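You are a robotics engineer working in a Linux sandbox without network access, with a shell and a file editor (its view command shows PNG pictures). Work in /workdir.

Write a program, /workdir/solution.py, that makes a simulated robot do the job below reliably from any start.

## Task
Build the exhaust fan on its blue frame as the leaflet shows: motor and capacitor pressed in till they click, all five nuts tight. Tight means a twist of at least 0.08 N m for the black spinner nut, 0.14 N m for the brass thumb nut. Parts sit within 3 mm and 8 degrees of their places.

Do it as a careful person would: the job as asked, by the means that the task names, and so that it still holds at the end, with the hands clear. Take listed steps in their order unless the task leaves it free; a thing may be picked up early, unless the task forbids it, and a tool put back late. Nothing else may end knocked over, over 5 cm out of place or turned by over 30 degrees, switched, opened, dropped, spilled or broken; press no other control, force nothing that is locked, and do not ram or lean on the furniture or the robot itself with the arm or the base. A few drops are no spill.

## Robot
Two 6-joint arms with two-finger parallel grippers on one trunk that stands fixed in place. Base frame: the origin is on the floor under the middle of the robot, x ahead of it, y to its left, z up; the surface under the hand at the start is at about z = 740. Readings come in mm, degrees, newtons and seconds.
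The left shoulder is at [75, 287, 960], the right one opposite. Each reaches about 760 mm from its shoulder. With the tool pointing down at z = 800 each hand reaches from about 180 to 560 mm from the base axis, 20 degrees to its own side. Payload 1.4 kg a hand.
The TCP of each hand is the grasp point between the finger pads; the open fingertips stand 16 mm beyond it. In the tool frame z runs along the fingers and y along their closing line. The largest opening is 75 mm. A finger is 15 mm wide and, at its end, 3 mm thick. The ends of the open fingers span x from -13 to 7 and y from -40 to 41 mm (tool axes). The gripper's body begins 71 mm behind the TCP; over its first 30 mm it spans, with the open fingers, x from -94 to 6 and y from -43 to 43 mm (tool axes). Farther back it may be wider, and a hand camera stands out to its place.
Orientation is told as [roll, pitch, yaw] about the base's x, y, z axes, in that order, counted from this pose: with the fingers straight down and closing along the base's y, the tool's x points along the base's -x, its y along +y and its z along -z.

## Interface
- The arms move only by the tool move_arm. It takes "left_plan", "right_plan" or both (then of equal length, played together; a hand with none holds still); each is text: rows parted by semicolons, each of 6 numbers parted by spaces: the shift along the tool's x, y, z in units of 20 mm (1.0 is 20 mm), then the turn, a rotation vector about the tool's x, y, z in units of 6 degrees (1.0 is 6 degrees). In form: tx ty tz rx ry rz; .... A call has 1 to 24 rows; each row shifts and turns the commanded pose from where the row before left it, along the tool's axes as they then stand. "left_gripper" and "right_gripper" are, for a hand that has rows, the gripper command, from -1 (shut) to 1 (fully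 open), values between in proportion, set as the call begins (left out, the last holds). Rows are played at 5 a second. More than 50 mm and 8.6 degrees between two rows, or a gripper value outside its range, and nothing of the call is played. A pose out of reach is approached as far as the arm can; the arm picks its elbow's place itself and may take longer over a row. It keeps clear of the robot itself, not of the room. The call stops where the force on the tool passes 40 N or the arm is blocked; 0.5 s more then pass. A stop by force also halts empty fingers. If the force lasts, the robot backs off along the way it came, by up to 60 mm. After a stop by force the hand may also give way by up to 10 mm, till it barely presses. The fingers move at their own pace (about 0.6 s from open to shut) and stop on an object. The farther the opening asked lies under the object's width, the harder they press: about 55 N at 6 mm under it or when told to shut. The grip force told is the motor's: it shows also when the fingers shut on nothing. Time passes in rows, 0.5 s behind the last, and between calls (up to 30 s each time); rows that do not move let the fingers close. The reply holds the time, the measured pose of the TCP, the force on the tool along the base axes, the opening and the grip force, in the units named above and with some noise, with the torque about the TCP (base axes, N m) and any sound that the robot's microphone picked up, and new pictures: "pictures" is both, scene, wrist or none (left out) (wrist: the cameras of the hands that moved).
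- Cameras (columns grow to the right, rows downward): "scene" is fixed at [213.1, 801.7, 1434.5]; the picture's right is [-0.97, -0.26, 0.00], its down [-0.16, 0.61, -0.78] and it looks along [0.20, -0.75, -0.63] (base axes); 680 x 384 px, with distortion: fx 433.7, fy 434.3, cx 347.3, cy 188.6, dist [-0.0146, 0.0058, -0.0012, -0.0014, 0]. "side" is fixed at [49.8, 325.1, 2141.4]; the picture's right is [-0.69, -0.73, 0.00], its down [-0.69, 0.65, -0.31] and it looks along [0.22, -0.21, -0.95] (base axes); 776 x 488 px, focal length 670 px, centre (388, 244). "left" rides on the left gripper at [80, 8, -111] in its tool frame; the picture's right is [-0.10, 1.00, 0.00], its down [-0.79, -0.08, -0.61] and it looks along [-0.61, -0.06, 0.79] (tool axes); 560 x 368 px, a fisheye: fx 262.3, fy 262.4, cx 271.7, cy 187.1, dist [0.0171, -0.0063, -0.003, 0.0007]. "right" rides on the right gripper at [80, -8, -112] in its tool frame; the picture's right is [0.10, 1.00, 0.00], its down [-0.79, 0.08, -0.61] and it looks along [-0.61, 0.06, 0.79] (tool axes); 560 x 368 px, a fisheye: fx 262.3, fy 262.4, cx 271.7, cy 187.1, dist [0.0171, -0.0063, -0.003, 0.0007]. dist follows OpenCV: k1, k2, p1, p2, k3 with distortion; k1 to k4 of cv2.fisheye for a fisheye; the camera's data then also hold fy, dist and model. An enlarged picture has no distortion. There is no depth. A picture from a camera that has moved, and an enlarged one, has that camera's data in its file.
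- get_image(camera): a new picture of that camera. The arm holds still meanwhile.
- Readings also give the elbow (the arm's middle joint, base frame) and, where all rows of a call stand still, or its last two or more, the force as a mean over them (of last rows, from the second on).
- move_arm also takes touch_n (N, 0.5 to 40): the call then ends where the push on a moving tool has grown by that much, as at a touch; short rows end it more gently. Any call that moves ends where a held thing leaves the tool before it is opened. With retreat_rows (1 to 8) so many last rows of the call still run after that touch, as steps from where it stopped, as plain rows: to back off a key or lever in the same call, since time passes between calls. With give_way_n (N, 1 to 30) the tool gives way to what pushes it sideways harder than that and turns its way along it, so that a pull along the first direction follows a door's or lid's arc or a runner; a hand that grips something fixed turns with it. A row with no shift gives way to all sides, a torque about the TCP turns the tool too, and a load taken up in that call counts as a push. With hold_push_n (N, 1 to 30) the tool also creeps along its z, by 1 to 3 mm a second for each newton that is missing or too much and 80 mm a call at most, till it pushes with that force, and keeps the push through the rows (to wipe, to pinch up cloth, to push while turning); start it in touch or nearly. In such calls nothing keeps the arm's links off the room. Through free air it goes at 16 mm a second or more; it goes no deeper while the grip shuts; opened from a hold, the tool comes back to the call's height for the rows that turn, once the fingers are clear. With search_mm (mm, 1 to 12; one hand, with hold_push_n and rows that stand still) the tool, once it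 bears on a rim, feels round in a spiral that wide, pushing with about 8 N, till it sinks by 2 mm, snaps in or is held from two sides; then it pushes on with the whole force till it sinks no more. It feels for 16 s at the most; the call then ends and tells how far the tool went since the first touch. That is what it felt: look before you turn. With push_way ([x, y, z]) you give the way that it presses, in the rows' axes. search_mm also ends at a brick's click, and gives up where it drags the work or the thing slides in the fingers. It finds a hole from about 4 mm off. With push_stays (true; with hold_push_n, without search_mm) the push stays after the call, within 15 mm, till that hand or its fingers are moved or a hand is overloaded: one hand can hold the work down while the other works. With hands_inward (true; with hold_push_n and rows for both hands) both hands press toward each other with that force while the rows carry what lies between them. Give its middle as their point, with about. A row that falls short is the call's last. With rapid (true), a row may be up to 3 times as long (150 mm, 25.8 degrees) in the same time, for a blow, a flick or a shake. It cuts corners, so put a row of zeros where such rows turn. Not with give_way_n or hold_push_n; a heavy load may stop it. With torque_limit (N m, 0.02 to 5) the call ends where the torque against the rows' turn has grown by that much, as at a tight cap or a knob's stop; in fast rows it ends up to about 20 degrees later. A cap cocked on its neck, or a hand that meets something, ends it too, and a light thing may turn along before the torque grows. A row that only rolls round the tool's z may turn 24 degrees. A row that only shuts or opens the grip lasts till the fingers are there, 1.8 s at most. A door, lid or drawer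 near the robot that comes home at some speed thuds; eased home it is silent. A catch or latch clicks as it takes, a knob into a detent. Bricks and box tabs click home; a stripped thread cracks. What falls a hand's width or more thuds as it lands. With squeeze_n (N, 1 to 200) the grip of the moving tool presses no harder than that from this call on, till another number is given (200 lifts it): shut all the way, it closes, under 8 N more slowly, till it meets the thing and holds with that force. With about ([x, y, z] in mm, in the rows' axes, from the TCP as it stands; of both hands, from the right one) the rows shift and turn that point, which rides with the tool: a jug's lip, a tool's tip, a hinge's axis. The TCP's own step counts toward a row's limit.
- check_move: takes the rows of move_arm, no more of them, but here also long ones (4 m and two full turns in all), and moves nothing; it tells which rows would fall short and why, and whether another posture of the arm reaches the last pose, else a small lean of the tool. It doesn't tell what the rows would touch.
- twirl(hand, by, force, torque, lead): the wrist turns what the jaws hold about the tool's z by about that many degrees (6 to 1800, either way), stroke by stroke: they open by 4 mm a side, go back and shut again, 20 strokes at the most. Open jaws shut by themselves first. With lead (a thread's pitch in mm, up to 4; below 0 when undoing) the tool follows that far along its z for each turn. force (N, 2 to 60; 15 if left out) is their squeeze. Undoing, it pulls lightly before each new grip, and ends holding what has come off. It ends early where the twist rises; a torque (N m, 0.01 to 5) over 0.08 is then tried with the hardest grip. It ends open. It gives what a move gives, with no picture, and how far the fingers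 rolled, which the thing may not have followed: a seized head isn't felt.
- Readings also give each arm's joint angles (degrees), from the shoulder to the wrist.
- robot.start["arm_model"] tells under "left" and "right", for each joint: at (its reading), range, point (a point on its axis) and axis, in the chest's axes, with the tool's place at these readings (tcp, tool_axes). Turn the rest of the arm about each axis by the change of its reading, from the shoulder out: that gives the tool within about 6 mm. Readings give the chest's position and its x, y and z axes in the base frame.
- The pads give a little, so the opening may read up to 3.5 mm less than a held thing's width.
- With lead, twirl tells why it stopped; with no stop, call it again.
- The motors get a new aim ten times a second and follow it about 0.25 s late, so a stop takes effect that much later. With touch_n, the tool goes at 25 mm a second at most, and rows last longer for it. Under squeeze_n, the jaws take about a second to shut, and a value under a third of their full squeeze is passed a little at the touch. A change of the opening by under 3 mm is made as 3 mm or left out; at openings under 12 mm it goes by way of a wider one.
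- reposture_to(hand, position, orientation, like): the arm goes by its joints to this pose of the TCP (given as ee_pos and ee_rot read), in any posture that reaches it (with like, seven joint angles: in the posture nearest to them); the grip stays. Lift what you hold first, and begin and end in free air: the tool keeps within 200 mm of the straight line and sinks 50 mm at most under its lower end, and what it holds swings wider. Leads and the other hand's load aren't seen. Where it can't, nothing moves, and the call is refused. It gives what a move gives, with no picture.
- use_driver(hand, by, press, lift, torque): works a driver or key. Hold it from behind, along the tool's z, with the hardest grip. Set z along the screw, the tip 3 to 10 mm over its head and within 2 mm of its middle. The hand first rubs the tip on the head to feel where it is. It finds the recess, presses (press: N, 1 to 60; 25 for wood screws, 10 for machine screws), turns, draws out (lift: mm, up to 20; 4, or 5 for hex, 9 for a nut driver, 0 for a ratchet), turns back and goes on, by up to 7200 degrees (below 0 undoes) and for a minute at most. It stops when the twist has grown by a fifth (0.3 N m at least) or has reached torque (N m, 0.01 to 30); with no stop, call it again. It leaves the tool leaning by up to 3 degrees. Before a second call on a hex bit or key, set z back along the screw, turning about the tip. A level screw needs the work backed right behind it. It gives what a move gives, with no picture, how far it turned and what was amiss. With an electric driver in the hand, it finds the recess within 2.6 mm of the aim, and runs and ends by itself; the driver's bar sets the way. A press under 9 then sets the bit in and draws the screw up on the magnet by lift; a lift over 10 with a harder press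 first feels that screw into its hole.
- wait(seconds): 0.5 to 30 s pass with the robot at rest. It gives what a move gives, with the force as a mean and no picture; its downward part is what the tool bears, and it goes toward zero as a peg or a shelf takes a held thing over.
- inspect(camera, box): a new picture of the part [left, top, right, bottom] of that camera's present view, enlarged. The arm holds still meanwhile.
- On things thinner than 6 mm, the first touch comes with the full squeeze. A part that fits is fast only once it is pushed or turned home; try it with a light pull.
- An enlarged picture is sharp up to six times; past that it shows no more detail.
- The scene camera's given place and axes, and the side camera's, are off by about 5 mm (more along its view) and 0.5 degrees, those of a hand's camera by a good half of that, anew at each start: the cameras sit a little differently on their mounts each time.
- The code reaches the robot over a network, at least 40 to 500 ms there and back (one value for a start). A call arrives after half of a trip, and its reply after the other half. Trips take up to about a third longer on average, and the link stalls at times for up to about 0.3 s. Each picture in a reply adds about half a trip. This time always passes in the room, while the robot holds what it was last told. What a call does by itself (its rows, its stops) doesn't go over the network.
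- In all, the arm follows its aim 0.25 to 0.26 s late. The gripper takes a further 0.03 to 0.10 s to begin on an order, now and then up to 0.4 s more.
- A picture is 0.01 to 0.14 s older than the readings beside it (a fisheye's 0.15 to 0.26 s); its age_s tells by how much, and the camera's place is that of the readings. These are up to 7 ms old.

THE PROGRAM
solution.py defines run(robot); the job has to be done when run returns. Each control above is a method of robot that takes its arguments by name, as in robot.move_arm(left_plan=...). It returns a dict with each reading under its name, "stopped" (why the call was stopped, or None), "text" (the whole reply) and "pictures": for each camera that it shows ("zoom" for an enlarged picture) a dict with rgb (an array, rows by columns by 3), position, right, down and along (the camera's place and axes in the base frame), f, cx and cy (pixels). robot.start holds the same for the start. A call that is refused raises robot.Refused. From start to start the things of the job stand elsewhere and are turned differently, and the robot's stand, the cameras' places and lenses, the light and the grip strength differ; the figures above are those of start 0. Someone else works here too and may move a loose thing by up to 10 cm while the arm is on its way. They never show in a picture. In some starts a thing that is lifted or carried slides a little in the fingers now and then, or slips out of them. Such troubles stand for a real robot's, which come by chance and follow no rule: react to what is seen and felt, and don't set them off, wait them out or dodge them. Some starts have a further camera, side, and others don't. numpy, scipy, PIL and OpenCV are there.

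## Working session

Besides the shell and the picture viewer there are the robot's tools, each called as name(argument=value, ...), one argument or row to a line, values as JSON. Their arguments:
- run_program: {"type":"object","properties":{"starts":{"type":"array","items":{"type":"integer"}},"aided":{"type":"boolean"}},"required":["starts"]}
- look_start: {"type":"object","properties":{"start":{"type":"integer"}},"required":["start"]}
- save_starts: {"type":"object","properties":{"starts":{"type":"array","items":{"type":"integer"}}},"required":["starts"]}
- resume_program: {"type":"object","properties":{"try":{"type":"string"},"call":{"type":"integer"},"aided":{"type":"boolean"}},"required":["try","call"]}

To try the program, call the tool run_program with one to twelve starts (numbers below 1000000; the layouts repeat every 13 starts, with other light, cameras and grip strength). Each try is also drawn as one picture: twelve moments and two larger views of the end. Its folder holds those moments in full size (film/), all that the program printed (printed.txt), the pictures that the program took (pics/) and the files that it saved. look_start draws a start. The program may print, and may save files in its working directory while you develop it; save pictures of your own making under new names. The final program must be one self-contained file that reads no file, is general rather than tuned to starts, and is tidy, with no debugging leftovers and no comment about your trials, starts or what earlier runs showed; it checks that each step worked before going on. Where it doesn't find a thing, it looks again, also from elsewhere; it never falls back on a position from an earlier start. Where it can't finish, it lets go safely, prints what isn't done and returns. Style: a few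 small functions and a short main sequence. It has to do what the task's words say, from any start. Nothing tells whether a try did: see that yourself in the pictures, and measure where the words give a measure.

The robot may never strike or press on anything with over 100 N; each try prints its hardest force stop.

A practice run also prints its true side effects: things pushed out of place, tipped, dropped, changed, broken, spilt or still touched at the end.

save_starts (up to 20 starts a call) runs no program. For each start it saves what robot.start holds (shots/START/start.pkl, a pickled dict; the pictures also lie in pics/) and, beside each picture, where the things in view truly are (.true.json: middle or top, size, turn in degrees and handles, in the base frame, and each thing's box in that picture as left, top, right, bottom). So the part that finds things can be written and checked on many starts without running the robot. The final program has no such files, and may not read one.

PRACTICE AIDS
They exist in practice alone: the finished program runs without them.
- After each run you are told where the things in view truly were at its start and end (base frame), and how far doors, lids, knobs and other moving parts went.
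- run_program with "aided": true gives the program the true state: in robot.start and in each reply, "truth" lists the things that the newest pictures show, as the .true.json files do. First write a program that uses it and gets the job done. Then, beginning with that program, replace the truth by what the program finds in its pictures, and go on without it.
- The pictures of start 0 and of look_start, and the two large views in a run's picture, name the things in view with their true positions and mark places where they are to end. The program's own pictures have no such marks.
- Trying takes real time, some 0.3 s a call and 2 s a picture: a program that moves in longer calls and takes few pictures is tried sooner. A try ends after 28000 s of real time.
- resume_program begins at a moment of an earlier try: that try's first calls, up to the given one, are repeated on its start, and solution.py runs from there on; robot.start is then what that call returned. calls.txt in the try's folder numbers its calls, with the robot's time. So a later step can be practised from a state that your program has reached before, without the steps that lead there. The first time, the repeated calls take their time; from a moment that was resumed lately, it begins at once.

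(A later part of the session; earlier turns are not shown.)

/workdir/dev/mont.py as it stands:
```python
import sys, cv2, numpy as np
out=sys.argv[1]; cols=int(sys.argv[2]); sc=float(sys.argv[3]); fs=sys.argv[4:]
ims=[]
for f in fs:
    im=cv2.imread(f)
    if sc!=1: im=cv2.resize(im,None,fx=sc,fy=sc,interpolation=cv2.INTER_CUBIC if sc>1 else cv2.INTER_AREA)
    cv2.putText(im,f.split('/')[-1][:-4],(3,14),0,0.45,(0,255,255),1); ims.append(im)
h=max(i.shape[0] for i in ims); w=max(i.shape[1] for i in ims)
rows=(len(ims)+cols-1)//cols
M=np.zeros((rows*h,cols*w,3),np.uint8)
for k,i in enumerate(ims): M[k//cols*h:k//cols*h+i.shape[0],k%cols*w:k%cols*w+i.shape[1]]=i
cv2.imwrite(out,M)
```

run_program(
  starts=[1,2],
  aided=true,
)

```text
start 1: the program ran to its end; ended at 1485 s after 698 calls; force stops 0; side effects: none; picture: runs/040_start1/film.png
truly, at the start (base frame, mm): blue exhaust fan frame middle [456.0, 104.0, 791.0], turned -90.0 degrees; yellow shaft collar middle [309.0, 25.0, 746.0], turned 176.0 degrees; small red rotor middle [286.0, 116.0, 755.0], turned -6.0 degrees; cream duct ring middle [307.0, 321.0, 756.0], turned -90.0 degrees; small black guard middle [508.0, 404.0, 759.0], turned -166.0 degrees; long spacer middle [351.0, -54.0, 786.0], turned 92.0 degrees; long spacer middle [352.0, -104.0, 786.0], turned 92.0 degrees; long spacer middle [354.0, -154.0, 786.0], turned 92.0 degrees; long spacer middle [356.0, -204.0, 786.0], turned 92.0 degrees; small grey motor middle [540.0, 235.0, 762.0], turned -67.0 degrees; small round capacitor middle [556.0, -180.0, 750.0], turned -55.0 degrees; black spinner nut middle [471.0, -207.0, 749.0], turned -49.0 degrees; brass thumb nut middle [434.0, -47.0, 747.0], turned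 -143.0 degrees; brass thumb nut middle [584.0, 146.0, 747.0], turned 83.0 degrees; brass thumb nut middle [482.0, -99.0, 747.0], turned -166.0 degrees; brass thumb nut middle [631.0, -108.0, 747.0], turned -42.0 degrees
truly, at the end (base frame, mm): blue exhaust fan frame middle [314.0, 73.0, 791.0], turned 0.0 degrees; yellow shaft collar middle [291.0, -281.0, 746.0], turned -3.0 degrees; small red rotor middle [388.0, -320.0, 758.0], turned -5.0 degrees; cream duct ring middle [307.0, 321.0, 756.0], turned -90.0 degrees; small black guard middle [508.0, 404.0, 759.0], turned -166.0 degrees; long spacer middle [351.0, -54.0, 786.0], turned 92.0 degrees; long spacer middle [352.0, -104.0, 786.0], turned 92.0 degrees; long spacer middle [354.0, -154.0, 786.0], turned 92.0 degrees; long spacer middle [356.0, -204.0, 786.0], turned 92.0 degrees; small grey motor middle [314.0, 68.0, 792.0], turned 1.0 degrees; small round capacitor middle [619.0, -213.0, 750.0], turned 111.0 degrees; black spinner nut middle [471.0, -207.0, 749.0], turned -49.0 degrees; brass thumb nut middle [434.0, -47.0, 747.0], turned -143.0 degrees; brass thumb nut middle [584.0, 146.0, 747.0], turned 83.0 degrees; brass thumb nut middle [482.0, -99.0, 747.0], turned -166.0 degrees; brass thumb nut middle [631.0, -108.0, 747.0], turned -42.0 degrees
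Stopped, because no grip takes the capacitor to its place. Not done: capacitor, collar, rotor, spinner nut, spacer, spacer, spacer, spacer, duct, guard, thumb nut, thumb nut, thumb nut, thumb nut.
['#381 the capacitor is not where it was', '#462 no grip takes the capacitor to its place', '#540 the capacitor is not where it was', '#617 no grip takes the capacitor to its place', '#696 no grip takes the capacitor to its place']

start 2: the program ran to its end; ended at 2459 s after 1286 calls; force stops 0; side effects: none; picture: runs/040_start2/film.png
truly, at the start (base frame, mm): blue exhaust fan frame middle [584.0, 14.0, 791.0], turned -168.0 degrees; yellow shaft collar middle [409.0, -356.0, 746.0], turned 64.0 degrees; small red rotor middle [394.0, 12.0, 755.0], turned 35.0 degrees; cream duct ring middle [386.0, 310.0, 756.0], turned -50.0 degrees; small black guard middle [682.0, 248.0, 759.0], turned -101.0 degrees; long spacer middle [468.0, -135.0, 786.0], turned 90.0 degrees; long spacer middle [468.0, -185.0, 786.0], turned 90.0 degrees; long spacer middle [468.0, -235.0, 786.0], turned 90.0 degrees; long spacer middle [468.0, -285.0, 786.0], turned 90.0 degrees; small grey motor middle [673.0, -393.0, 762.0], turned -91.0 degrees; small round capacitor middle [541.0, -269.0, 750.0], turned 81.0 degrees; black spinner nut middle [375.0, -202.0, 757.0], turned 94.0 degrees; brass thumb nut middle [473.0, 140.0, 747.0], turned -92.0 degrees; brass thumb nut middle [659.0, -131.0, 747.0], turned -158.0 degrees; brass thumb nut middle [549.0, -349.0, 747.0], turned -168.0 degrees; brass thumb nut middle [370.0, -148.0, 755.0], turned 130.0 degrees
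truly, at the end (base frame, mm): blue exhaust fan frame middle [334.0, 29.0, 789.0], turned 168.0 degrees; yellow shaft collar middle [333.0, 29.0, 789.0], turned -111.0 degrees; small red rotor middle [333.0, 31.0, 810.0], turned 14.0 degrees; cream duct ring middle [333.0, 30.0, 807.0], turned -12.0 degrees; small black guard middle [332.0, 29.0, 843.0], turned -102.0 degrees; long spacer middle [412.0, 79.0, 785.0], turned 18.0 degrees; long spacer middle [385.0, -49.0, 784.0], turned 76.0 degrees; long spacer middle [284.0, 109.0, 780.0], turned 156.0 degrees; long spacer middle [256.0, -20.0, 779.0], turned -14.0 degrees; small grey motor middle [335.0, 34.0, 790.0], turned 168.0 degrees; small round capacitor middle [283.0, 41.0, 763.0], turned 108.0 degrees; black spinner nut middle [332.0, 29.0, 835.0], turned 131.0 degrees; brass thumb nut middle [383.0, -49.0, 836.0], turned -141.0 degrees; brass thumb nut middle [282.0, 108.0, 832.0], turned 31.0 degrees; brass thumb nut middle [549.0, -349.0, 747.0], turned -168.0 degrees; brass thumb nut middle [411.0, 80.0, 837.0], turned 172.0 degrees
Stopped, because dev stop. Not done: thumb nut, thumb nut.
['#101 the rotor is not where it was', '#452 the robot refused a call: row 7 steps farther than', '#1205 the frame is not where it was', '#1211 the frame is not where it was', '#1215 the frame is not where it was', '#1219 the frame is not where it was', '#1223 the frame is not where it was', '#1227 the frame is not where it was']
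```

```bash
cd /workdir && grep -nE "JOB|PLAN|TROUBLE|DONE|FAILED|SET DOWN|SITE|SEAT|TOOK|PRESSED|LOWER|END|STOPPED" runs/040_start1/dev.txt | cut -c1-260
```

```text
1:   0.0 #0 JOB 0 finding the frame
15:  77.8 #42 DONE finding the frame [([456.0, 104.0, 791.0], -90.0, 0)]
17:  77.8 #42 JOB 1 finding the parts
86: 215.5 #105 DONE finding the parts [([456.0, 104.0, 791.0], -90.0, 0)]
88: 215.5 #105 JOB 2 bringing the frame near
89: 215.5 #105 SITE [310.0 70.0 740.0|t0.0 b0 y0.0]
90: 215.5 #105 PLAN collar right final [306.0 26.7 740.0|t0.2 b130 y-0.0] -> [280.0 -284.0 740.0|t0.0 b0 y180.0] w 17.7 lean 0 -> 0 j [ 59.  49.  86.  43.   0. -52.] [ -5.  17. 143.  17.   0.  64.]
97: 261.3 #131 STOPPED move_arm stopped in row 6 (right hand): the force on the tool changed by as much as was asked; the commanded pose now lies on the row's line, as far along as the tool got
99: 266.3 #135   SET DOWN collar [280.9 -282.9 739.0|t0.9 b66 y-179.8] off [ 0.9  1.1 -1.  -0.8  0.4  0.2]
100: 266.3 #135 PLAN rotor right final [283.0 115.3 740.3|t0.3 b-81 y0.0] -> [374.0 -326.0 740.0|t0.0 b0 y0.0] w 23.7 lean 0 -> 0 j [57. 54. 70. 52.  1. 87.] [ -7.  32. 111.  34.   0.  22.]
107: 315.8 #166 STOPPED move_arm stopped in row 5 (right hand): the force on the tool changed by as much as was asked; the commanded pose now lies on the row's line, as far along as the tool got
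109: 320.9 #170   SET DOWN rotor [376.1 -327.0 740.6|t0.4 b87 y0.0] off [ 2.1 -1.   0.6 -0.4  0.   0. ]
110: 320.9 #170 PLAN frame left final [456.4 99.9 740.0|t0.0 b0 y-89.7] -> [310.0 70.0 740.0|t0.0 b0 y0.0] w 59.2 lean 5 -> 5 j [-29.  52.  78.  48.  -4.  59.] [-39.  34. 112.  31.   3. -40.]
117: 365.9 #195 STOPPED move_arm stopped in row 3 (left hand): the force on the tool changed by as much as was asked; the commanded pose now lies on the row's line, as far along as the tool got
119: 372.6 #200   SET DOWN frame [313.5 68.3 741.0|t0.2 b92 y-0.0] off [ 3.5 -1.7  1.  -0.2 -0.  -0. ]
120: 372.6 #200 DONE bringing the frame near [([314.0, 73.0, 791.0], 0.0, 0)]
122: 372.6 #200 JOB 3 measuring the frame
136: 452.8 #241 DONE measuring the frame [([314.0, 73.0, 791.0], 0.0, 0)]
138: 452.8 #241 JOB 4 finding the parts again
211: 612.2 #311 DONE finding the parts again [([314.0, 73.0, 791.0], 0.0, 0)]
213: 612.2 #311 JOB 5 motor
214: 612.2 #311 PLAN motor left via [575.9 255.1 764.9|t89.7 b-157 y-66.8] -> [484.0 120.0 740.0|t0.0 b0 y40.0] w 7.9 lean 35 -> 55 j [-10.  39. 107.   2.  15. -32.] [ -1.  65.  73.  54. -54. -77.]
221: 666.8 #335 STOPPED move_arm stopped in row 6 (left hand): the force on the tool changed by as much as was asked; the commanded pose now lies on the row's line, as far along as the tool got
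223: 673.5 #340   SET DOWN motor [483.4 121.2 741.2|t0.7 b22 y40.6] off [-0.6  1.2  1.2 -0.3  0.7  0.6]
224: 673.5 #340 PLAN motor left final [483.4 121.2 741.2|t0.7 b22 y40.6] -> [312.9 70.3 745.0|t0.0 b0 y-0.2] w 7.9 lean 1 -> 0 j [-16.  51.  73.  57.  -0. -89.] [-35.  30. 109.  42.   0. -66.]
236: 730.9 #367   LOWER in rel [-1.3 -0.8  2. ] [ 0.1  0.2 -0.1] F [ 0.2  0.5 -0.6] strain [ 0.7  0.6 -6.3] w 7.6 
237: 734.2 #370   PRESSED True rel [-1.8 -0.5 -1.1] [ 0.2  0.3 -0.1] F [ 2.4  3.1 17.7] strain [  1.    0.2 -12.3] w 7.6
239: 741.1 #375   SEAT share 0.77 [-0.  -0.1  0.7  0.  -0.   0.1] 301
240: 741.1 #375 DONE motor [([314.0, 68.0, 792.0], 1.0, 0), ([314.0, 73.0, 791.0], 0.0, 0)]
242: 741.1 #375 JOB 6 capacitor
243: 741.1 #375 PLAN capacitor right via [562.1 -176.6 749.9|t89.4 b-145 y-71.6] -> [532.0 -150.0 740.0|t0.0 b0 y90.0] w 20.3 lean 39 -> 50 j [ 10.  41. 108.  -9.  15. -22.] [-1. 67. 69. 44. 51. 87.]
245: 759.9 #381 TROUBLE the capacitor is not where it was ['run', 'persevere', 'persevere', 'install', 'put_in', 'fetch', 'pick']
301: 927.4 #455 TOOK STOCK [312.5 72.7 740.8|t0.1 b-80 y-0.3] lacking []
302: 927.4 #455 PLAN capacitor right via [583.5 -230.8 751.0|t91.4 b20 y-110.9] -> [450.0 -4.0 751.5|t91.4 b90 y-170.8] w 20.3 lean 24 -> 25 j [  9.  63.  58.  33.   4. -12.] [ 36.  64.  55.  51.  25. -51.]
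304: 943.6 #462 TROUBLE no grip takes the capacitor to its place ['run', 'persevere', 'persevere', 'install', 'put_in', 'fetch', 'plan_move']
357:1109.6 #536 TOOK STOCK [312.7 72.8 740.6|t0.2 b-88 y-0.1] lacking []
358:1109.6 #536 PLAN capacitor right via [620.3 -217.2 749.9|t88.6 b-159 y-112.0] -> [480.0 -278.0 740.0|t0.0 b0 y-80.0] w 20.3 lean 49 -> 40 j [  6.  46. 105. -21.  11. -12.] [ 24.  57.  83.  48. -38. -73.]
360:1122.8 #540 TROUBLE the capacitor is not where it was ['run', 'persevere', 'persevere', 'install', 'put_in', 'fetch', 'pick']
412:1280.0 #613 TOOK STOCK [312.4 72.6 740.6|t0.2 b-72 y-0.1] lacking []
413:1280.0 #613 PLAN capacitor right via [585.7 -232.3 750.9|t91.2 b20 y-133.2] -> [450.0 -4.0 751.3|t91.2 b90 y-63.6] w 20.3 lean 24 -> 24 j [  8.  64.  57.  34.   5. -12.] [ 38.  55.  72.  35.  19. -51.]
415:1291.7 #617 TROUBLE no grip takes the capacitor to its place ['run', 'persevere', 'persevere', 'install', 'put_in', 'fetch', 'plan_move']
471:1460.8 #693 TOOK STOCK [312.9 73.2 740.7|t0.2 b-90 y-0.1] lacking []
472:1460.8 #693 PLAN capacitor right via [585.4 -232.2 750.8|t91.1 b21 y-128.6] -> [450.0 -4.0 751.2|t91.1 b90 y-59.2] w 20.3 lean 24 -> 24 j [  8.  64.  57.  34.   5. -13.] [ 38.  55.  72.  34.  19. -51.]
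474:1472.5 #696 TROUBLE no grip takes the capacitor to its place ['run', 'persevere', 'persevere', 'install', 'put_in', 'fetch', 'plan_move']
475:1472.5 #696 FAILED capacitor [([314.0, 73.0, 791.0], 0.0, 0)]
476:1484.4 #698 END pics 326 real 1635 cpu 470
```

View /workdir/runs/040_start2/film.png

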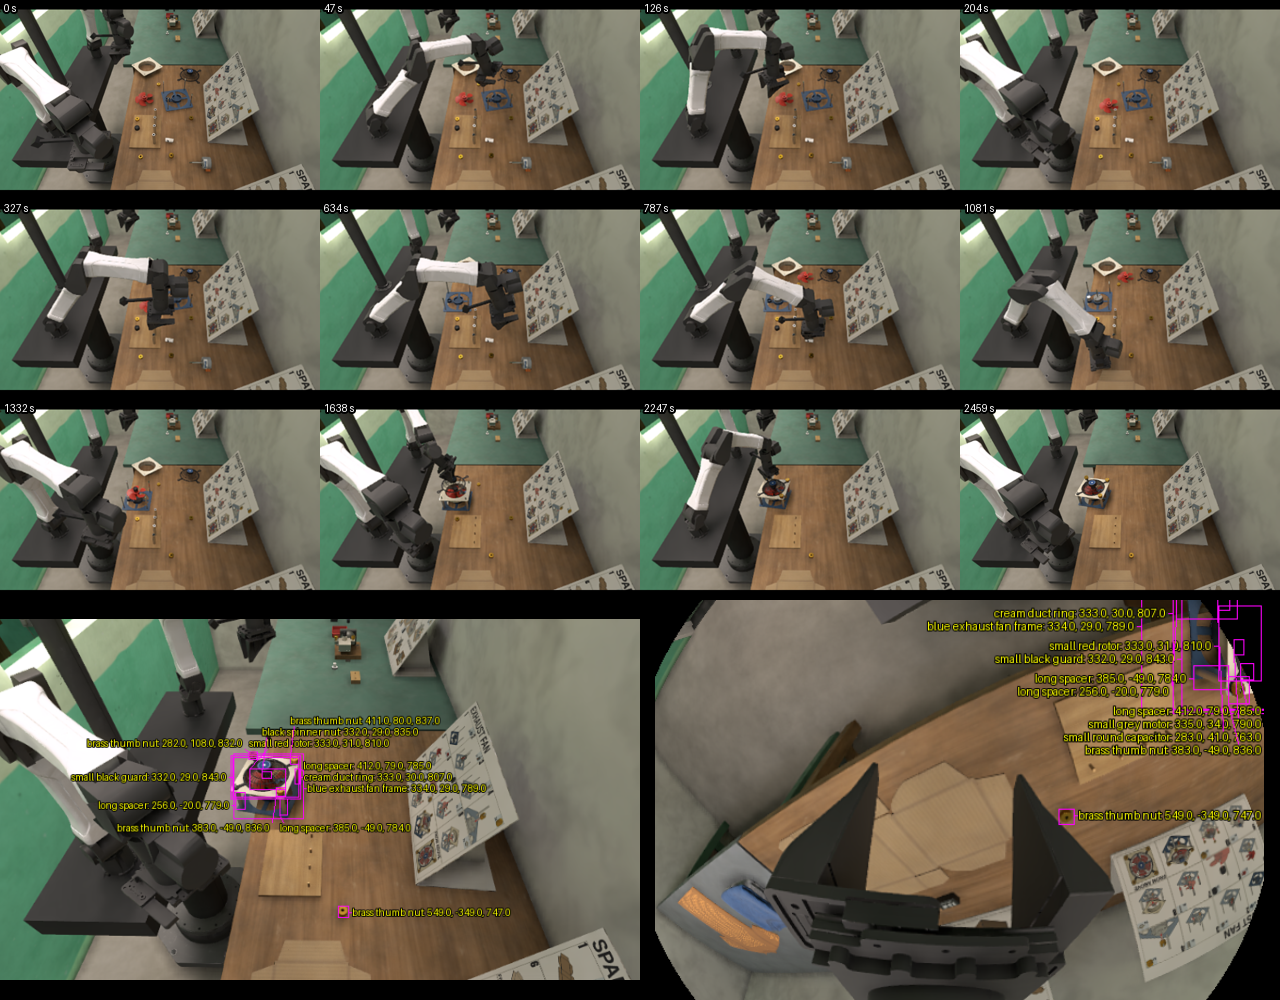

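```bash
cd /workdir && grep -nE "JOB|PLAN|TROUBLE|DONE|FAILED|SET DOWN|SITE|SEAT|TOOK|PRESSED|LOWER|END" runs/040_start2/dev.txt | sed -E 's/ j \[.*//' | grep -v JOB | cut -c1-210
```

```text
15:  66.5 #42 DONE finding the frame [([584.0, 14.0, 791.0], -168.0, 0)]
70: 182.3 #95 DONE finding the parts [([584.0, 14.0, 791.0], -168.0, 0)]
73: 182.3 #95 SITE [360.0 -10.0 740.0|t0.0 b0 y0.0]
74: 182.3 #95 PLAN rotor left final [392.6 9.3 740.3|t0.3 b-27 y0.0] -> [526.0 210.0 740.0|t0.0 b0 y-150.0] w 23.7 lean 0 -> 0
76: 197.2 #101 TROUBLE the rotor is not where it was ['whole', 'run', 'persevere', 'persevere', 'bring_frame', 'fetch', 'pick']
124: 343.7 #164 TOOK STOCK [588.5 4.9 739.5|t0.1 b-66 y-169.0] lacking []
125: 343.7 #164 SITE [360.0 -10.0 740.0|t0.0 b0 y0.0]
126: 343.7 #164 PLAN rotor left final [424.2 -41.2 740.2|t0.2 b-130 y-0.0] -> [524.0 208.0 740.0|t0.0 b0 y0.0] w 23.7 lean 10 -> 10
135: 387.0 #194   SET DOWN rotor [526.9 206.6 738.9|t0.2 b172 y0.0] off [ 2.9 -1.4 -1.1 -0.  -0.2  0. ]
136: 387.0 #194 PLAN frame right final [588.5 4.9 739.5|t0.1 b-66 y-169.0] -> [360.0 -10.0 740.0|t0.0 b0 y180.0] w 59.2 lean 35 -> 35
145: 439.2 #229   SET DOWN frame [360.9 -10.2 740.6|t0.3 b-86 y179.7] off [ 0.9 -0.2  0.6  0.3  0.  -0.3]
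146: 439.2 #229 DONE bringing the frame near [([358.0, -5.0, 791.0], -179.0, 0)]
162: 517.0 #271 DONE measuring the frame [([358.0, -5.0, 791.0], -179.0, 0)]
220: 642.8 #325 DONE finding the parts again [([358.0, -5.0, 791.0], -179.0, 0)]
223: 642.8 #325 PLAN motor right via [712.4 -404.2 764.9|t90.1 b178 y-92.1] -> [578.0 -198.0 740.0|t0.0 b0 y-130.0] w 7.9 lean 45 -> 45
232: 696.2 #358   SET DOWN motor [582.7 -207.0 740.1|t0.5 b103 y-130.4] off [ 4.7 -9.   0.1 -0.5 -0.1 -0.4]
233: 696.2 #358 PLAN motor right final [582.7 -207.0 740.1|t0.5 b103 y-130.4] -> [362.1 -12.1 745.0|t0.0 b0 y-180.0] w 7.9 lean 20 -> 20
245: 746.9 #385   LOWER MISS rel [ 0.3 -0.6 13. ] [ 0.2 -0.1  0.1] F [ 0.6  2.9 12.4] strain [ 3.3  2.2 -4.7] w 7.3 
250: 756.1 #391   LOWER MISS rel [-1.1  0.5 12.8] [-0.1  0.  -0.2] F [-1.   0.6  9.1] strain [ 2.3  3.1 -3.7] w 7.3 
255: 766.5 #398   LOWER in rel [1.  0.7 1.8] [ 0.1 -0.  -0.1] F [-2.1 -2.3 -0.3] strain [2.7 3.2 0.1] w 7.3 
256: 770.4 #402   PRESSED True rel [ 1.1  1.2 -1.9] [ 0.2 -0.   0.4] F [-1.9 -0.2 17.6] strain [ 2.8  3.7 -8.1] w 7.3
258: 775.4 #407   SEAT share 0.80 [-0.1  0.   0.4  0.  -0.1  0.2] 358
259: 775.4 #407 DONE motor [([358.0, 0.0, 792.0], -179.0, 0), ([358.0, -5.0, 791.0], -179.0, 0)]
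262: 775.4 #407 PLAN capacitor right via [555.9 -284.7 750.1|t89.7 b171 y94.0] -> [554.0 -220.0 750.0|t89.7 b-90 y-166.9] w 20.3 lean 10 -> 10
271: 819.2 #436   SET DOWN capacitor [551.8 -221.6 749.8|t89.5 b-90 y-155.1] off [-2.2 -1.6 -0.2 -0.2 -0.   0.4]
272: 819.2 #436 PLAN capacitor right via [551.8 -221.6 749.8|t89.5 b-90 y-155.1] -> [316.0 -144.0 740.0|t0.0 b0 y90.0] w 20.3 lean 45 -> 45
277: 844.1 #452 TROUBLE the robot refused a call: row 7 steps farther than a row can; nothing moved ['install', 'put_in', 'fetch', 'set_down', 'travel', 'play', 'call']
282: 864.0 #466   SET DOWN capacitor [553.0 -87.2 748.9|t89.8 b-90 y-169.8] off [ 1.2  0.8 -1.   0.2 -0.  -0.2]
312: 965.0 #521 TOOK STOCK [361.8 -12.5 740.1|t0.1 b151 y180.0] lacking []
313: 965.0 #521 PLAN capacitor right via [552.3 -81.6 750.3|t90.3 b-89 y28.8] -> [400.0 126.0 740.0|t0.0 b0 y-20.0] w 20.3 lean 45 -> 45
322:1007.5 #549   SET DOWN capacitor [401.6 127.3 744.9|t0.3 b-130 y-20.0] off [ 1.6  1.3  4.9  0.3 -0.2  0. ]
323:1007.5 #549 PLAN capacitor left final [401.6 127.3 744.9|t0.3 b-130 y-20.0] -> [308.9 -12.5 745.1|t0.1 b151 y-70.0] w 20.3 lean 0 -> 0
335:1053.2 #575   LOWER in rel [-0.9 -0.5  4. ] [-0.1  0.1  0.3] F [ 0.5 -0.5  9.2] strain [ 0.  -0.3 -2.1] w 18.5 
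336:1056.2 #578   PRESSED True rel [-1.1 -0.6 -1.7] [-0.1  0.1  0.3] F [-1.8  3.5 15.2] strain [ 0.  -0.5 -5.5] w 18.5
338:1061.2 #583   SEAT share 0.61 [ 0.  -0.4  1.9  0.2  0.  -0. ] 120
339:1061.2 #583 DONE capacitor [([306.0, -7.0, 766.0], 122.0, 2), ([358.0, -5.0, 791.0], -179.0, 0)]
342:1061.2 #583 PLAN collar right final [403.4 -366.4 740.0|t0.2 b101 y0.0] -> [361.1 -13.9 785.1|t0.1 b52 y-160.1] w 17.7 lean 0 -> 0
354:1110.2 #612   LOWER in rel [ 1.2 -0.5 -0.6] [-0.   0.1  0.4] F [2.5 4.1 9.7] strain [ 0.2  3.  -5.2] w 16.0 
356:1115.2 #617   SEAT share 0.97 [ 0.2  0.1 -0.6  0.1  0.1 -0. ] 58
357:1115.2 #617 DONE collar [([359.0, -5.0, 791.0], -98.0, 0), ([358.0, -5.0, 791.0], -179.0, 0)]
360:1115.2 #617 PLAN rotor left final [519.5 210.8 740.4|t0.4 b-45 y-0.0] -> [362.5 -11.2 797.3|t0.1 b35 y-9.8] w 23.7 lean 10 -> 10
372:1160.1 #645   LOWER in rel [ 0.6  1.2 -0.7] [-0.  -0.3  0.1] F [ 3.6 -3.   6.7] strain [ 0.1 -0.4  1.5] w 22.6 
374:1164.2 #649   SEAT share 0.85 [-0.1 -0.   0.2 -0.  -0.   0. ] 104
375:1164.2 #649 DONE rotor [([359.0, -3.0, 812.0], 26.0, 0), ([358.0, -5.0, 791.0], -179.0, 0)]
378:1164.2 #649 PLAN spinner nut right final [376.2 -203.7 748.0|t0.2 b36 y0.0] -> [362.8 -13.2 826.9|t0.3 b111 y49.8] w 25.8 lean 0 -> 0
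390:1205.6 #675   LOWER in rel [-0.8  0.6  5.5] [-0.1  0.3  0.1] F [1.7 3.9 7.7] strain [-0.1  3.7 -3.3] w 25.0 
404:1324.8 #710   SEAT share 0.90 [ 0.1 -0.1  0.   0.  -0.1  0. ] 102
405:1324.8 #710 DONE spinner nut [([351.0, 5.0, 835.0], 141.0, 2), ([352.0, 5.0, 789.0], 177.0, 2)]
408:1324.8 #710 PLAN spacer left final [466.5 -147.0 748.0|t0.1 b122 y0.0] -> [426.6 61.1 745.4|t0.1 b-172 y-64.2] w 14.0 lean 40 -> 40
420:1373.5 #737   LOWER MISS rel [ 0.4  2.3 93.9] [-0.3 -0.3  0.7] F [ 4.8  1.3 11.6] strain [  2.3   0.7 -10.3] w 12.7 
425:1383.7 #743   LOWER MISS rel [-0.4  2.2 94.8] [ 0.1 -0.4  0.3] F [-4.3  3.7  9.5] strain [  2.5  -0.  -11.4] w 12.7 
430:1393.2 #749   LOWER MISS rel [ 0.7  0.1 93.8] [-0.1 -0.4  0.3] F [ 3.   0.6 11.1] strain [  2.6   1.1 -10. ] w 12.7 
435:1407.5 #756   LOWER in rel [ 1.5 -1.3 -1.4] [-0.1 -0.   0.3] F [-6.5  3.9  9.3] strain [ 2.1  1.9 -8.2] w 12.7 
437:1412.5 #761   SEAT share 0.87 [ 0.1 -0.2  1.2 -0.  -0.2  0. ] 76
438:1412.5 #761 DONE spacer [([421.0, 67.0, 784.0], 27.0, 2), ([468.0, -185.0, 786.0], 90.0, 0), ([468.0, -235.0, 786.0], 90.0, 0), ([468.0, -285.0, 786.0], 90.0, 0), ([352.0, 5.0, 789.0], 177.0, 2)]
441:1412.5 #761 PLAN spacer right final [465.4 -196.6 748.0|t0.1 b-111 y-0.0] -> [418.5 -74.2 744.4|t1.3 b166 y-4.4] w 14.0 lean 10 -> 10
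453:1459.8 #790   LOWER in rel [-0.8 -0.2  0.5] [ 0.3 -0.3 -0.1] F [4.7 4.2 6.9] strain [-2.  -1.8 -5.2] w 12.7 
455:1464.9 #795   SEAT share 0.82 [ 0.4  0.1  1.2  0.1 -0.   0. ] 80
456:1464.9 #795 DONE spacer [([421.0, 67.0, 784.0], 27.0, 2), ([415.0, -64.0, 784.0], 85.0, 2), ([468.0, -235.0, 786.0], 90.0, 0), ([468.0, -285.0, 786.0], 90.0, 0), ([352.0, 5.0, 789.0], 177.0, 2)]
459:1464.9 #795 PLAN spacer right final [465.2 -246.2 748.0|t0.3 b125 y0.0] -> [296.8 70.3 741.7|t1.5 b-174 y75.9] w 14.0 lean 15 -> 17
471:1506.2 #821   LOWER in rel [0.1 1.7 0.3] [-0.3 -0.2  0.2] F [2.1 5.4 6.9] strain [-1.3 -0.3 -5.4] w 12.7 
473:1511.2 #826   SEAT share 0.84 [-0.1  0.4  1.3  0.  -0.   0. ] 81
474:1511.2 #826 DONE spacer [([421.0, 67.0, 784.0], 27.0, 2), ([415.0, -64.0, 784.0], 85.0, 2), ([290.0, 76.0, 781.0], 165.0, 2), ([468.0, -285.0, 786.0], 90.0, 0), ([352.0, 5.0, 789.0], 177.0, 2)]
477:1511.2 #826 PLAN spacer right final [464.7 -296.8 748.0|t0.4 b55 y-0.0] -> [285.9 -59.6 741.3|t1.8 b-175 y-94.5] w 14.0 lean 0 -> 2
489:1555.6 #855   LOWER in rel [-2.2 -1.8  0.7] [0.3 0.3 0.4] F [-3.6 -2.7 10.5] strain [-4.  -0.7 -4.5] w 12.7 
491:1560.7 #860   SEAT share 0.88 [ 0.1  0.4  1.2 -0.3  0.2 -0.1] 75
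492:1560.7 #860 DONE spacer [([421.0, 67.0, 784.0], 27.0, 2), ([415.0, -64.0, 784.0], 85.0, 2), ([290.0, 76.0, 781.0], 165.0, 2), ([283.0, -56.0, 781.0], -4.0, 2), ([352.0, 5.0, 789.0], 177.0, 2)]
495:1560.7 #860 PLAN duct left final [392.0 305.6 740.7|t0.6 b-45 y38.5] -> [355.6 0.4 789.3|t1.8 b-178 y85.6] w 19.0 lean 1 -> 2
508:1606.0 #889   LOWER in rel [-0.2 -0.3 -0.1] [-0.   0.3  0.2] F [-0.6  0.8  5. ] strain [ 1.2  1.  -6. ] w 18.2 
510:1611.2 #894   SEAT share 1.00 [ 0.4  0.3  0.  -0.   0.1 -0.1] 234
511:1611.2 #894 DONE duct [([351.0, 6.0, 807.0], -3.0, 2), ([352.0, 5.0, 789.0], 177.0, 2)]
514:1611.2 #894 PLAN guard left final [686.4 237.0 740.7|t0.4 b-78 y77.5] -> [353.5 -2.5 822.7|t1.6 b177 y85.6] w 41.3 lean 40 -> 42
526:1651.3 #920   LOWER in rel [ 0.  -2.  -0.5] [-0.5 -0.1  0.1] F [-1.7 -0.2  7.9] strain [ 0.7  0.8 -4.1] w 42.6 
528:1656.8 #925   SEAT share 0.60 [-0.  -0.3  0.7  0.2  0.  -0.4] 236
529:1656.8 #925 DONE guard [([351.0, 5.0, 843.0], -93.0, 2), ([352.0, 5.0, 789.0], 177.0, 2)]
532:1656.8 #925 PLAN thumb nut left via [368.5 -157.7 748.0|t0.3 b-107 y-0.1] -> [326.0 192.0 740.0|t0.0 b0 y-90.0] w 22.5 lean 30 -> 30
541:1699.5 #956   SET DOWN thumb nut [328.1 191.7 739.2|t0.3 b64 y-90.0] off [ 2.1 -0.3 -0.8 -0.3  0.1  0. ]
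542:1699.5 #956 PLAN thumb nut left final [328.1 191.7 739.2|t0.3 b64 y-90.0] -> [425.7 58.4 828.3|t1.7 b174 y76.4] w 22.5 lean 0 -> 2
554:1742.4 #982   LOWER in rel [ 1.2 -0.1  8.2] [-0.1 -0.   0.3] F [ 0.3 -0.4  2.8] strain [1.2 0.9 0.5] w 21.7 
569:1865.5 #1015   SEAT share 0.82 [ 0.7 -0.4 -1.4 -0.   0.1 -0. ] 87
570:1865.5 #1015 DONE thumb nut [([420.0, 75.0, 836.0], -178.0, 1), ([353.0, 12.0, 789.0], 177.0, 2)]
573:1865.5 #1015 PLAN thumb nut left via [478.1 135.8 740.0|t0.2 b-119 y-0.0] -> [324.0 138.0 740.0|t0.0 b0 y-10.0] w 22.5 lean 5 -> 5
582:1903.4 #1044   SET DOWN thumb nut [324.4 135.0 740.5|t0.3 b-35 y-10.0] off [ 0.4 -3.   0.5  0.2  0.3  0. ]
583:1903.4 #1044 PLAN thumb nut right final [324.4 135.0 740.5|t0.3 b-35 y-10.0] -> [416.2 -64.8 826.9|t1.4 b179 y-24.1] w 22.5 lean 0 -> 1
595:1949.9 #1073   LOWER in rel [-1.6  1.3  8.7] [-0.   0.   0.3] F [-1.8  0.8  2.2] strain [-4.6  0.2 -0.8] w 21.3 
610:2080.1 #1107   SEAT share 0.84 [ 0.   0.2  2.6 -0.   0.  -0. ] 87
611:2080.1 #1107 DONE thumb nut [([419.0, -53.0, 836.0], -128.0, 1), ([419.0, 79.0, 836.0], -175.0, 1), ([354.0, 13.0, 789.0], -180.0, 1)]
614:2080.1 #1107 PLAN thumb nut right via [656.1 -148.1 740.0|t0.2 b94 y0.0] -> [546.0 -258.0 740.0|t0.0 b0 y0.0] w 22.5 lean 35 -> 35
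623:2124.2 #1138   SET DOWN thumb nut [556.6 -256.7 740.3|t0.6 b162 y0.0] off [10.6  1.3  0.3 -0.2 -0.6  0. ]
624:2124.2 #1138 PLAN thumb nut right final [556.6 -256.7 740.3|t0.6 b162 y0.0] -> [293.8 72.7 824.7|t1.2 b-170 y-131.0] w 22.5 lean 1 -> 1
636:2166.6 #1166   LOWER in rel [ 0.4 -1.1  7.4] [-0.1  0.1  0.1] F [4.2 6.5 6.5] strain [ 3.8  2.8 -7. ] w 21.7 
650:2301.0 #1205 TROUBLE the frame is not where it was ['whole', 'run', 'persevere', 'persevere', 'install', 'check_seat', 'follow_frame', 'follow_frame']
651:2316.5 #1211 TROUBLE the frame is not where it was ['run', 'persevere', 'persevere', 'take_stock', 'find_frame', 'follow_frame', 'follow_frame']
652:2328.3 #1215 TROUBLE the frame is not where it was ['run', 'persevere', 'persevere', 'take_stock', 'find_frame', 'follow_frame', 'follow_frame']
653:2340.0 #1219 TROUBLE the frame is not where it was ['run', 'persevere', 'persevere', 'take_stock', 'find_frame', 'follow_frame', 'follow_frame']
654:2352.0 #1223 TROUBLE the frame is not where it was ['run', 'persevere', 'persevere', 'take_stock', 'find_frame', 'follow_frame', 'follow_frame']
655:2363.6 #1227 TROUBLE the frame is not where it was ['run', 'persevere', 'persevere', 'take_stock', 'find_frame', 'follow_frame', 'follow_frame']
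659:2417.2 #1256 TOOK STOCK [340.3 20.8 737.2|t0.4 b-168 y166.7] lacking []
660:2417.2 #1256 PLAN thumb nut left final [290.6 100.0 823.9|t0.4 b-168 y-143.3] -> [290.6 100.0 823.9|t0.4 b-168 y-143.3] w 22.5 lean 0 -> 0
670:2453.6 #1283   SEAT share 0.93 [-0.2 -0.2 -2.9  0.  -0.   0. ] 87
671:2453.6 #1283 DONE thumb nut [([383.0, -49.0, 836.0], -141.0, 2), ([282.0, 108.0, 832.0], 31.0, 2), ([411.0, 80.0, 837.0], 172.0, 2), ([334.0, 29.0, 789.0], 168.0, 2)]
673:2458.9 #1285 END pics 329 real 3838 cpu 378
```

```bash
cd /workdir && sed -n '243,245p;302,304p;358,360p;413,415p' runs/040_start1/dev.txt | cut -c1-200; grep -n "examine capacitor" runs/040_start1/dev.txt | cut -c1-150; ls runs/040_start1 | grep -i capa | tr '\n' ' '
```

```text
 741.1 #375 PLAN capacitor right via [562.1 -176.6 749.9|t89.4 b-145 y-71.6] -> [532.0 -150.0 740.0|t0.0 b0 y90.0] w 20.3 lean 39 -> 50 j [ 10.  41. 108.  -9.  15. -22.] [-1. 67. 69. 44. 51. 87.]
 759.9 #381   examine capacitor mark 0.01 [585.8 -152.3 749.9|t89.5 b-143 y-66.2] moved [23.6 24.3 -0.1  0.2 -0.   2.7]
 759.9 #381 TROUBLE the capacitor is not where it was ['run', 'persevere', 'persevere', 'install', 'put_in', 'fetch', 'pick']
 927.4 #455 PLAN capacitor right via [583.5 -230.8 751.0|t91.4 b20 y-110.9] -> [450.0 -4.0 751.5|t91.4 b90 y-170.8] w 20.3 lean 24 -> 25 j [  9.  63.  58.  33.   4. -12.] [ 36.  64.  55.  51.  25. -51
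 943.6 #462   examine capacitor mark 0.75 [628.2 -214.5 745.7|t89.2 b-160 y-96.4] moved [ 44.8  16.3  -5.3   1.5   5.8 179.8]
 943.6 #462 TROUBLE no grip takes the capacitor to its place ['run', 'persevere', 'persevere', 'install', 'put_in', 'fetch', 'plan_move']
1109.6 #536 PLAN capacitor right via [620.3 -217.2 749.9|t88.6 b-159 y-112.0] -> [480.0 -278.0 740.0|t0.0 b0 y-80.0] w 20.3 lean 49 -> 40 j [  6.  46. 105. -21.  11. -12.] [ 24.  57.  83.  48. -38. -7
1122.8 #540   examine capacitor mark 0.30 [615.4 -217.4 749.4|t88.8 b-157 y-104.9] moved [-4.8 -0.2 -0.5  0.2 -0.2  2.2]
1122.8 #540 TROUBLE the capacitor is not where it was ['run', 'persevere', 'persevere', 'install', 'put_in', 'fetch', 'pick']
1280.0 #613 PLAN capacitor right via [585.7 -232.3 750.9|t91.2 b20 y-133.2] -> [450.0 -4.0 751.3|t91.2 b90 y-63.6] w 20.3 lean 24 -> 24 j [  8.  64.  57.  34.   5. -12.] [ 38.  55.  72.  35.  19. -51.
1291.7 #617   examine capacitor mark 0.76 [628.4 -214.6 744.4|t89.1 b-160 y-109.3] moved [ 42.8  17.6  -6.4   2.2   3.6 179.8]
1291.7 #617 TROUBLE no grip takes the capacitor to its place ['run', 'persevere', 'persevere', 'install', 'put_in', 'fetch', 'plan_move']
23:  88.5 #50   examine capacitor mark 0.18 [466.7 345.8 740.3|t0.1 b36 y0.0] 
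33: 118.5 #60   examine capacitor mark 0.15 [527.3 214.8 750.2|t90.0 b22 y-177.8] 
36: 118.5 #61   examine capacitor mark 0.25 [653.4 342.3 751.1|t90.2 b-88 y55.7] 
43: 134.7 #69   examine capacitor mark 0.59 [572.4 -171.6 750.3|t90.1 b-145 y33.3] 
46: 134.7 #70   examine capacitor mark 0.32 [464.5 -181.8 780.9|t179.8 b-83 y0.0] 
49: 134.7 #71   examine capacitor mark 0.24 [336.4 -122.9 750.4|t90.2 b-109 y62.6] 
51: 134.7 #72   examine capacitor mark 0.19 [516.6 235.9 750.1|t89.9 b24 y29.1] 
53: 134.7 #73   examine capacitor mark 0.22 [337.1 -193.5 749.8|t89.7 b-100 y-147.2] 
58: 165.0 #80   examine capacitor mark 0.23 [531.0 226.2 739.8|t0.1 b-73 y-0.0] 
60: 178.5 #85   examine capacitor mark 0.20 [364.6 -219.2 739.8|t0.1 b-83 y0.0] 
62: 178.5 #86   examine capacitor mark 0.12 [363.7 -155.8 780.1|t179.7 b-84 y180.0] 
64: 178.5 #87   examine capacitor mark 0.65 [563.9 -175.1 748.9|t89.3 b-145 y-162.9] 
143: 463.3 #248   examine capacitor mark 0.17 [459.4 333.1 750.1|t90.0 b115 y59.4] 
147: 463.3 #250   examine capacitor mark 0.37 [507.1 375.3 749.5|t90.1 b-72 y139.5] 
153: 492.4 #257   examine capacitor mark 0.23 [652.5 340.9 750.9|t90.1 b-88 y68.8] 
161: 505.1 #264   examine capacitor mark 0.57 [571.2 -172.5 750.8|t90.2 b-145 y14.6] 
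164: 505.1 #265   examine capacitor mark 0.22 [594.1 344.6 750.3|t90.0 b142 y96.4] 
167: 505.1 #266   examine capacitor mark 0.32 [463.3 -182.5 781.0|t179.9 b-83 y0.0] 
170: 505.1 #267   examine capacitor mark 0.25 [337.2 -117.1 758.1|t90.3 b-114 y120.7] 
172: 505.1 #268   examine capacitor mark 0.19 [345.9 -150.1 787.9|t179.8 b2 y180.0] 
178: 536.1 #274   examine capacitor mark 0.37 [455.3 312.6 750.2|t89.9 b59 y37.7] 
182: 549.5 #281   examine capacitor mark 0.65 [562.8 -176.6 749.1|t89.4 b-145 y-71.6] 
244: 759.9 #381   examine capacitor mark 0.01 [585.8 -152.3 749.9|t89.5 b-143 y-66.2] moved [23.6 24.3 -0.1  0.2 -0.   2.7]
250: 778.9 #392   examine capacitor mark 0.18 [459.8 328.8 749.9|t89.7 b99 y133.0] 
255: 792.8 #398   examine capacitor mark 0.24 [653.3 339.6 751.1|t90.1 b-89 y47.6] 
257: 792.8 #399   examine capacitor mark 0.31 [557.2 366.9 750.1|t89.8 b135 y171.6] 
265: 810.3 #406   examine capacitor mark 0.29 [462.8 -183.5 780.7|t179.8 b-77 y-180.0] 
268: 810.3 #407   examine capacitor mark 0.24 [337.3 -117.1 757.6|t89.8 b-110 y-140.8] 
270: 810.3 #408   examine capacitor mark 0.22 [590.0 344.7 750.2|t89.9 b156 y150.8] 
272: 810.3 #409   examine capacitor mark 0.19 [339.9 -184.5 758.0|t89.8 b-117 y-96.0] 
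278: 836.0 #415   examine capacitor mark 0.37 [454.8 311.3 750.0|t90.1 b61 y-114.1] 
282: 849.7 #422   examine capacitor mark 0.11 [365.5 -161.1 748.0|t0.1 b-79 y-0.0] 
284: 849.7 #423   examine capacitor mark 0.19 [359.3 -219.5 748.1|t0.2 b-102 y0.0] 
286: 849.7 #424   examine capacitor mark 0.32 [306.0 76.0 749.9|t89.8 b-110 y-123.3] 
288: 849.7 #425   examine capacitor mark 0.21 [270.1 -6.6 750.5|t90.1 b179 y-11.2] 
290: 849.7 #426   examine capacitor mark 0.09 [186.3 -125.3 740.0|t0.1 b-154 y-0.0] 
298: 890.6 #439   examine capacitor mark 0.67 [585.9 -229.9 747.7|t91.4 b20 y-110.9] 
303: 943.6 #462   examine capacitor mark 0.75 [628.2 -214.5 745.7|t89.2 b-160 y-96.4] moved [ 44.8  16.3  -5.3   1.5   5.8 179.8]
309: 966.9 #473   examine capacitor mark 0.18 [466.2 339.8 739.7|t0.1 b168 y0.0] 
317: 984.8 #482   examine capacitor mark 0.23 [651.2 340.1 751.0|t90.2 b-88 y57.3] 
324: 998.6 #489   examine capacitor mark 0.29 [462.8 -183.3 780.7|t179.8 b-66 y-180.0] 
327: 998.6 #490   examine capacitor mark 0.24 [590.0 344.5 750.1|t90.6 b154 y-53.4] 
329: 998.6 #491   examine capacitor mark 0.25 [336.7 -115.9 758.1|t90.3 b-114 y117.9] 
331: 998.6 #492   examine capacitor mark 0.17 [337.3 -182.7 758.2|t89.8 b-105 y-76.6] 
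337:1024.0 #498   examine capacitor mark 0.37 [453.6 313.7 750.3|t90.1 b43 y167.0] 
340:1037.6 #504   examine capacitor mark 0.25 [183.7 -77.1 750.1|t90.0 b90 y157.8] 
342:1037.6 #505   examine capacitor mark 0.09 [364.9 -160.8 748.0|t0.0 b-91 y0.0] 
344:1037.6 #506   examine capacitor mark 0.19 [357.6 -218.6 748.0|t0.1 b-93 y0.0] 
346:1037.6 #507   examine capacitor mark 0.39 [291.3 40.2 750.3|t90.5 b84 y-85.8] 
354:1073.1 #520   examine capacitor mark 0.66 [623.9 -215.8 745.0|t88.6 b-159 y-112.0] 
359:1122.8 #540   examine capacitor mark 0.30 [615.4 -217.4 749.4|t88.8 b-157 y-104.9] moved [-4.8 -0.2 -0.5  0.2 -0.2  2.2]
365:1141.7 #551   examine capacitor mark 0.20 [459.4 327.6 750.1|t90.0 b96 y134.0] 
372:1158.1 #559   examine capacitor mark 0.24 [652.6 339.0 751.0|t90.1 b-88 y54.0] 
379:1171.2 #566   examine capacitor mark 0.34 [463.7 -182.3 781.5|t179.8 b-38 y-0.0] 
382:1171.2 #567   examine capacitor mark 0.23 [590.3 345.2 750.2|t90.2 b155 y-40.1] 
384:1171.2 #568   examine capacitor mark 0.24 [338.1 -116.5 757.7|t89.8 b-110 y-145.1] 
386:1171.2 #569   examine capacitor mark 0.18 [340.8 -183.7 758.2|t90.0 b-119 y-115.3] 
392:1196.7 #575   examine capacitor mark 0.36 [454.8 311.4 750.6|t89.8 b59 y44.0] 
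395:1210.1 #581   examine capacitor mark 0.12 [397.9 -153.4 758.3|t89.7 b-165 y-126.1] 
397:1210.1 #582   examine capacitor mark 0.19 [355.1 -220.3 747.9|t0.0 b10 y0.0] 
399:1210.1 #583   examine capacitor mark 0.33 [290.3 38.7 750.5|t89.4 b90 y147.5] 
406:1239.0 #595   examine capacitor mark 0.60 [585.5 -229.7 747.9|t91.0 b20 y-108.8] 
408:1239.0 #596   examine capacitor mark 0.19 [331.3 -118.1 757.7|t89.5 b2 y31.6] 
409:1239.0 #597   examine capacitor mark 0.27 [452.3 -223.5 741.0|t0.3 b-98 y0.0] 
410:1251.8 #601   examine capacitor mark 0.66 [589.1 -230.6 745.3|t91.2 b20 y-133.2] 
414:1291.7 #617   examine capacitor mark 0.76 [628.4 -214.6 744.4|t89.1 b-160 y-109.3] moved [ 42.8  17.6  -6.4   2.2   3.6 179.8]
420:1315.0 #628   examine capacitor mark 0.21 [459.9 327.8 750.2|t89.9 b97 y168.3] 
424:1326.6 #633   examine capacitor mark 0.22 [644.0 339.2 750.1|t90.3 b-88 y37.6] 
431:1339.1 #640   examine capacitor mark 0.29 [463.5 -183.8 741.3|t0.2 b84 y-0.0] 
434:1339.1 #641   examine capacitor mark 0.24 [337.2 -117.1 757.6|t89.6 b-110 y-138.6] 
436:1339.1 #642   examine capacitor mark 0.21 [590.7 344.1 750.6|t90.2 b155 y-34.9] 
438:1339.1 #643   examine capacitor mark 0.19 [340.0 -184.1 758.3|t89.8 b-119 y-112.1] 
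444:1363.6 #649   examine capacitor mark 0.38 [454.8 311.9 750.6|t89.9 b60 y47.3] 
447:1377.2 #655   examine capacitor mark 0.24 [168.6 -68.4 750.1|t90.7 b43 y164.7] 
449:1377.2 #656   examine capacitor mark 0.11 [359.9 -156.6 788.0|t179.6 b-86 y-180.0] 
451:1377.2 #657   examine capacitor mark 0.19 [359.9 -219.0 748.0|t0.1 b-75 y0.0] 
453:1377.2 #658   examine capacitor mark 0.34 [298.9 81.0 750.2|t90.3 b-100 y21.7] 
465:1419.4 #675   examine capacitor mark 0.56 [585.3 -229.8 748.4|t90.6 b20 y161.0] 
467:1419.4 #676   examine capacitor mark 0.22 [373.1 -118.1 758.9|t90.8 b-180 y-4.5] 
468:1419.4 #677   examine capacitor mark 0.28 [452.2 -223.6 741.0|t0.2 b-105 y-0.0] 
469:1432.5 #681   examine capacitor mark 0.67 [588.7 -230.5 745.5|t91.1 b21 y-128.6] 
473:1472.5 #696   examine capacitor mark 0.77 [627.6 -213.5 744.6|t89.1 b-160 y-123.0] moved [ 42.2  18.6  -6.3   2.2   3.  179.8]
o0050_capacitor.jpg o0060_capacitor.jpg o0061_capacitor.jpg o0069_capacitor.jpg o0070_capacitor.jpg o0071_capacitor.jpg o0072_capacitor.jpg o0073_capacitor.jpg o0080_capacitor.jpg o0085_capacitor.jpg o0086_capacitor.jpg o0087_capacitor.jpg o0248_capacitor.jpg o0250_capacitor.jpg o0257_capacitor.jpg o0264_capacitor.jpg o0265_capacitor.jpg o0266_capacitor.jpg o0267_capacitor.jpg o0268_capacitor.jpg o0274_capacitor.jpg o0281_capacitor.jpg o0381_capacitor.jpg o0392_capacitor.jpg o0398_capacitor.jpg o0399_capacitor.jpg o0406_capacitor.jpg o0407_capacitor.jpg o0408_capacitor.jpg o0409_capacitor.jpg o0415_capacitor.jpg o0422_capacitor.jpg o0423_capacitor.jpg o0424_capacitor.jpg o0425_capacitor.jpg o0426_capacitor.jpg o0439_capacitor.jpg o0462_capacitor.jpg o0473_capacitor.jpg o0482_capacitor.jpg o0489_capacitor.jpg o0490_capacitor.jpg o0491_capacitor.jpg o0492_capacitor.jpg o0498_capacitor.jpg o0504_capacitor.jpg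 o0505_capacitor.jpg o0506_capacitor.jpg o0507_capacitor.jpg o0520_capacitor.jpg o0540_capacitor.jpg o0551_capacitor.jpg o0559_capacitor.jpg o0566_capacitor.jpg o0567_capacitor.jpg o0568_capacitor.jpg o0569_capacitor.jpg o0575_capacitor.jpg o0581_capacitor.jpg o0582_capacitor.jpg o0583_capacitor.jpg o0595_capacitor.jpg o0596_capacitor.jpg o0597_capacitor.jpg o0601_capacitor.jpg o0617_capacitor.jpg o0628_capacitor.jpg o0633_capacitor.jpg o0640_capacitor.jpg o0641_capacitor.jpg o0642_capacitor.jpg o0643_capacitor.jpg o0649_capacitor.jpg o0655_capacitor.jpg o0656_capacitor.jpg o0657_capacitor.jpg o0658_capacitor.jpg o0675_capacitor.jpg o0676_capacitor.jpg o0677_capacitor.jpg o0681_capacitor.jpg o0696_capacitor.jpg 
```

```bash
cd /workdir && R=runs/040_start1; python3 dev/mont.py v/m.png 4 0.55 $R/o0069_capacitor.jpg $R/o0281_capacitor.jpg $R/o0381_capacitor.jpg $R/o0439_capacitor.jpg $R/o0462_capacitor.jpg $R/o0520_capacitor.jpg $R/o0540_capacitor.jpg $R/o0601_capacitor.jpg; python3 -c "
import cv2; print(cv2.imread('/workdir/v/m.png').shape)"
```

```text
(616, 1232, 3)
```

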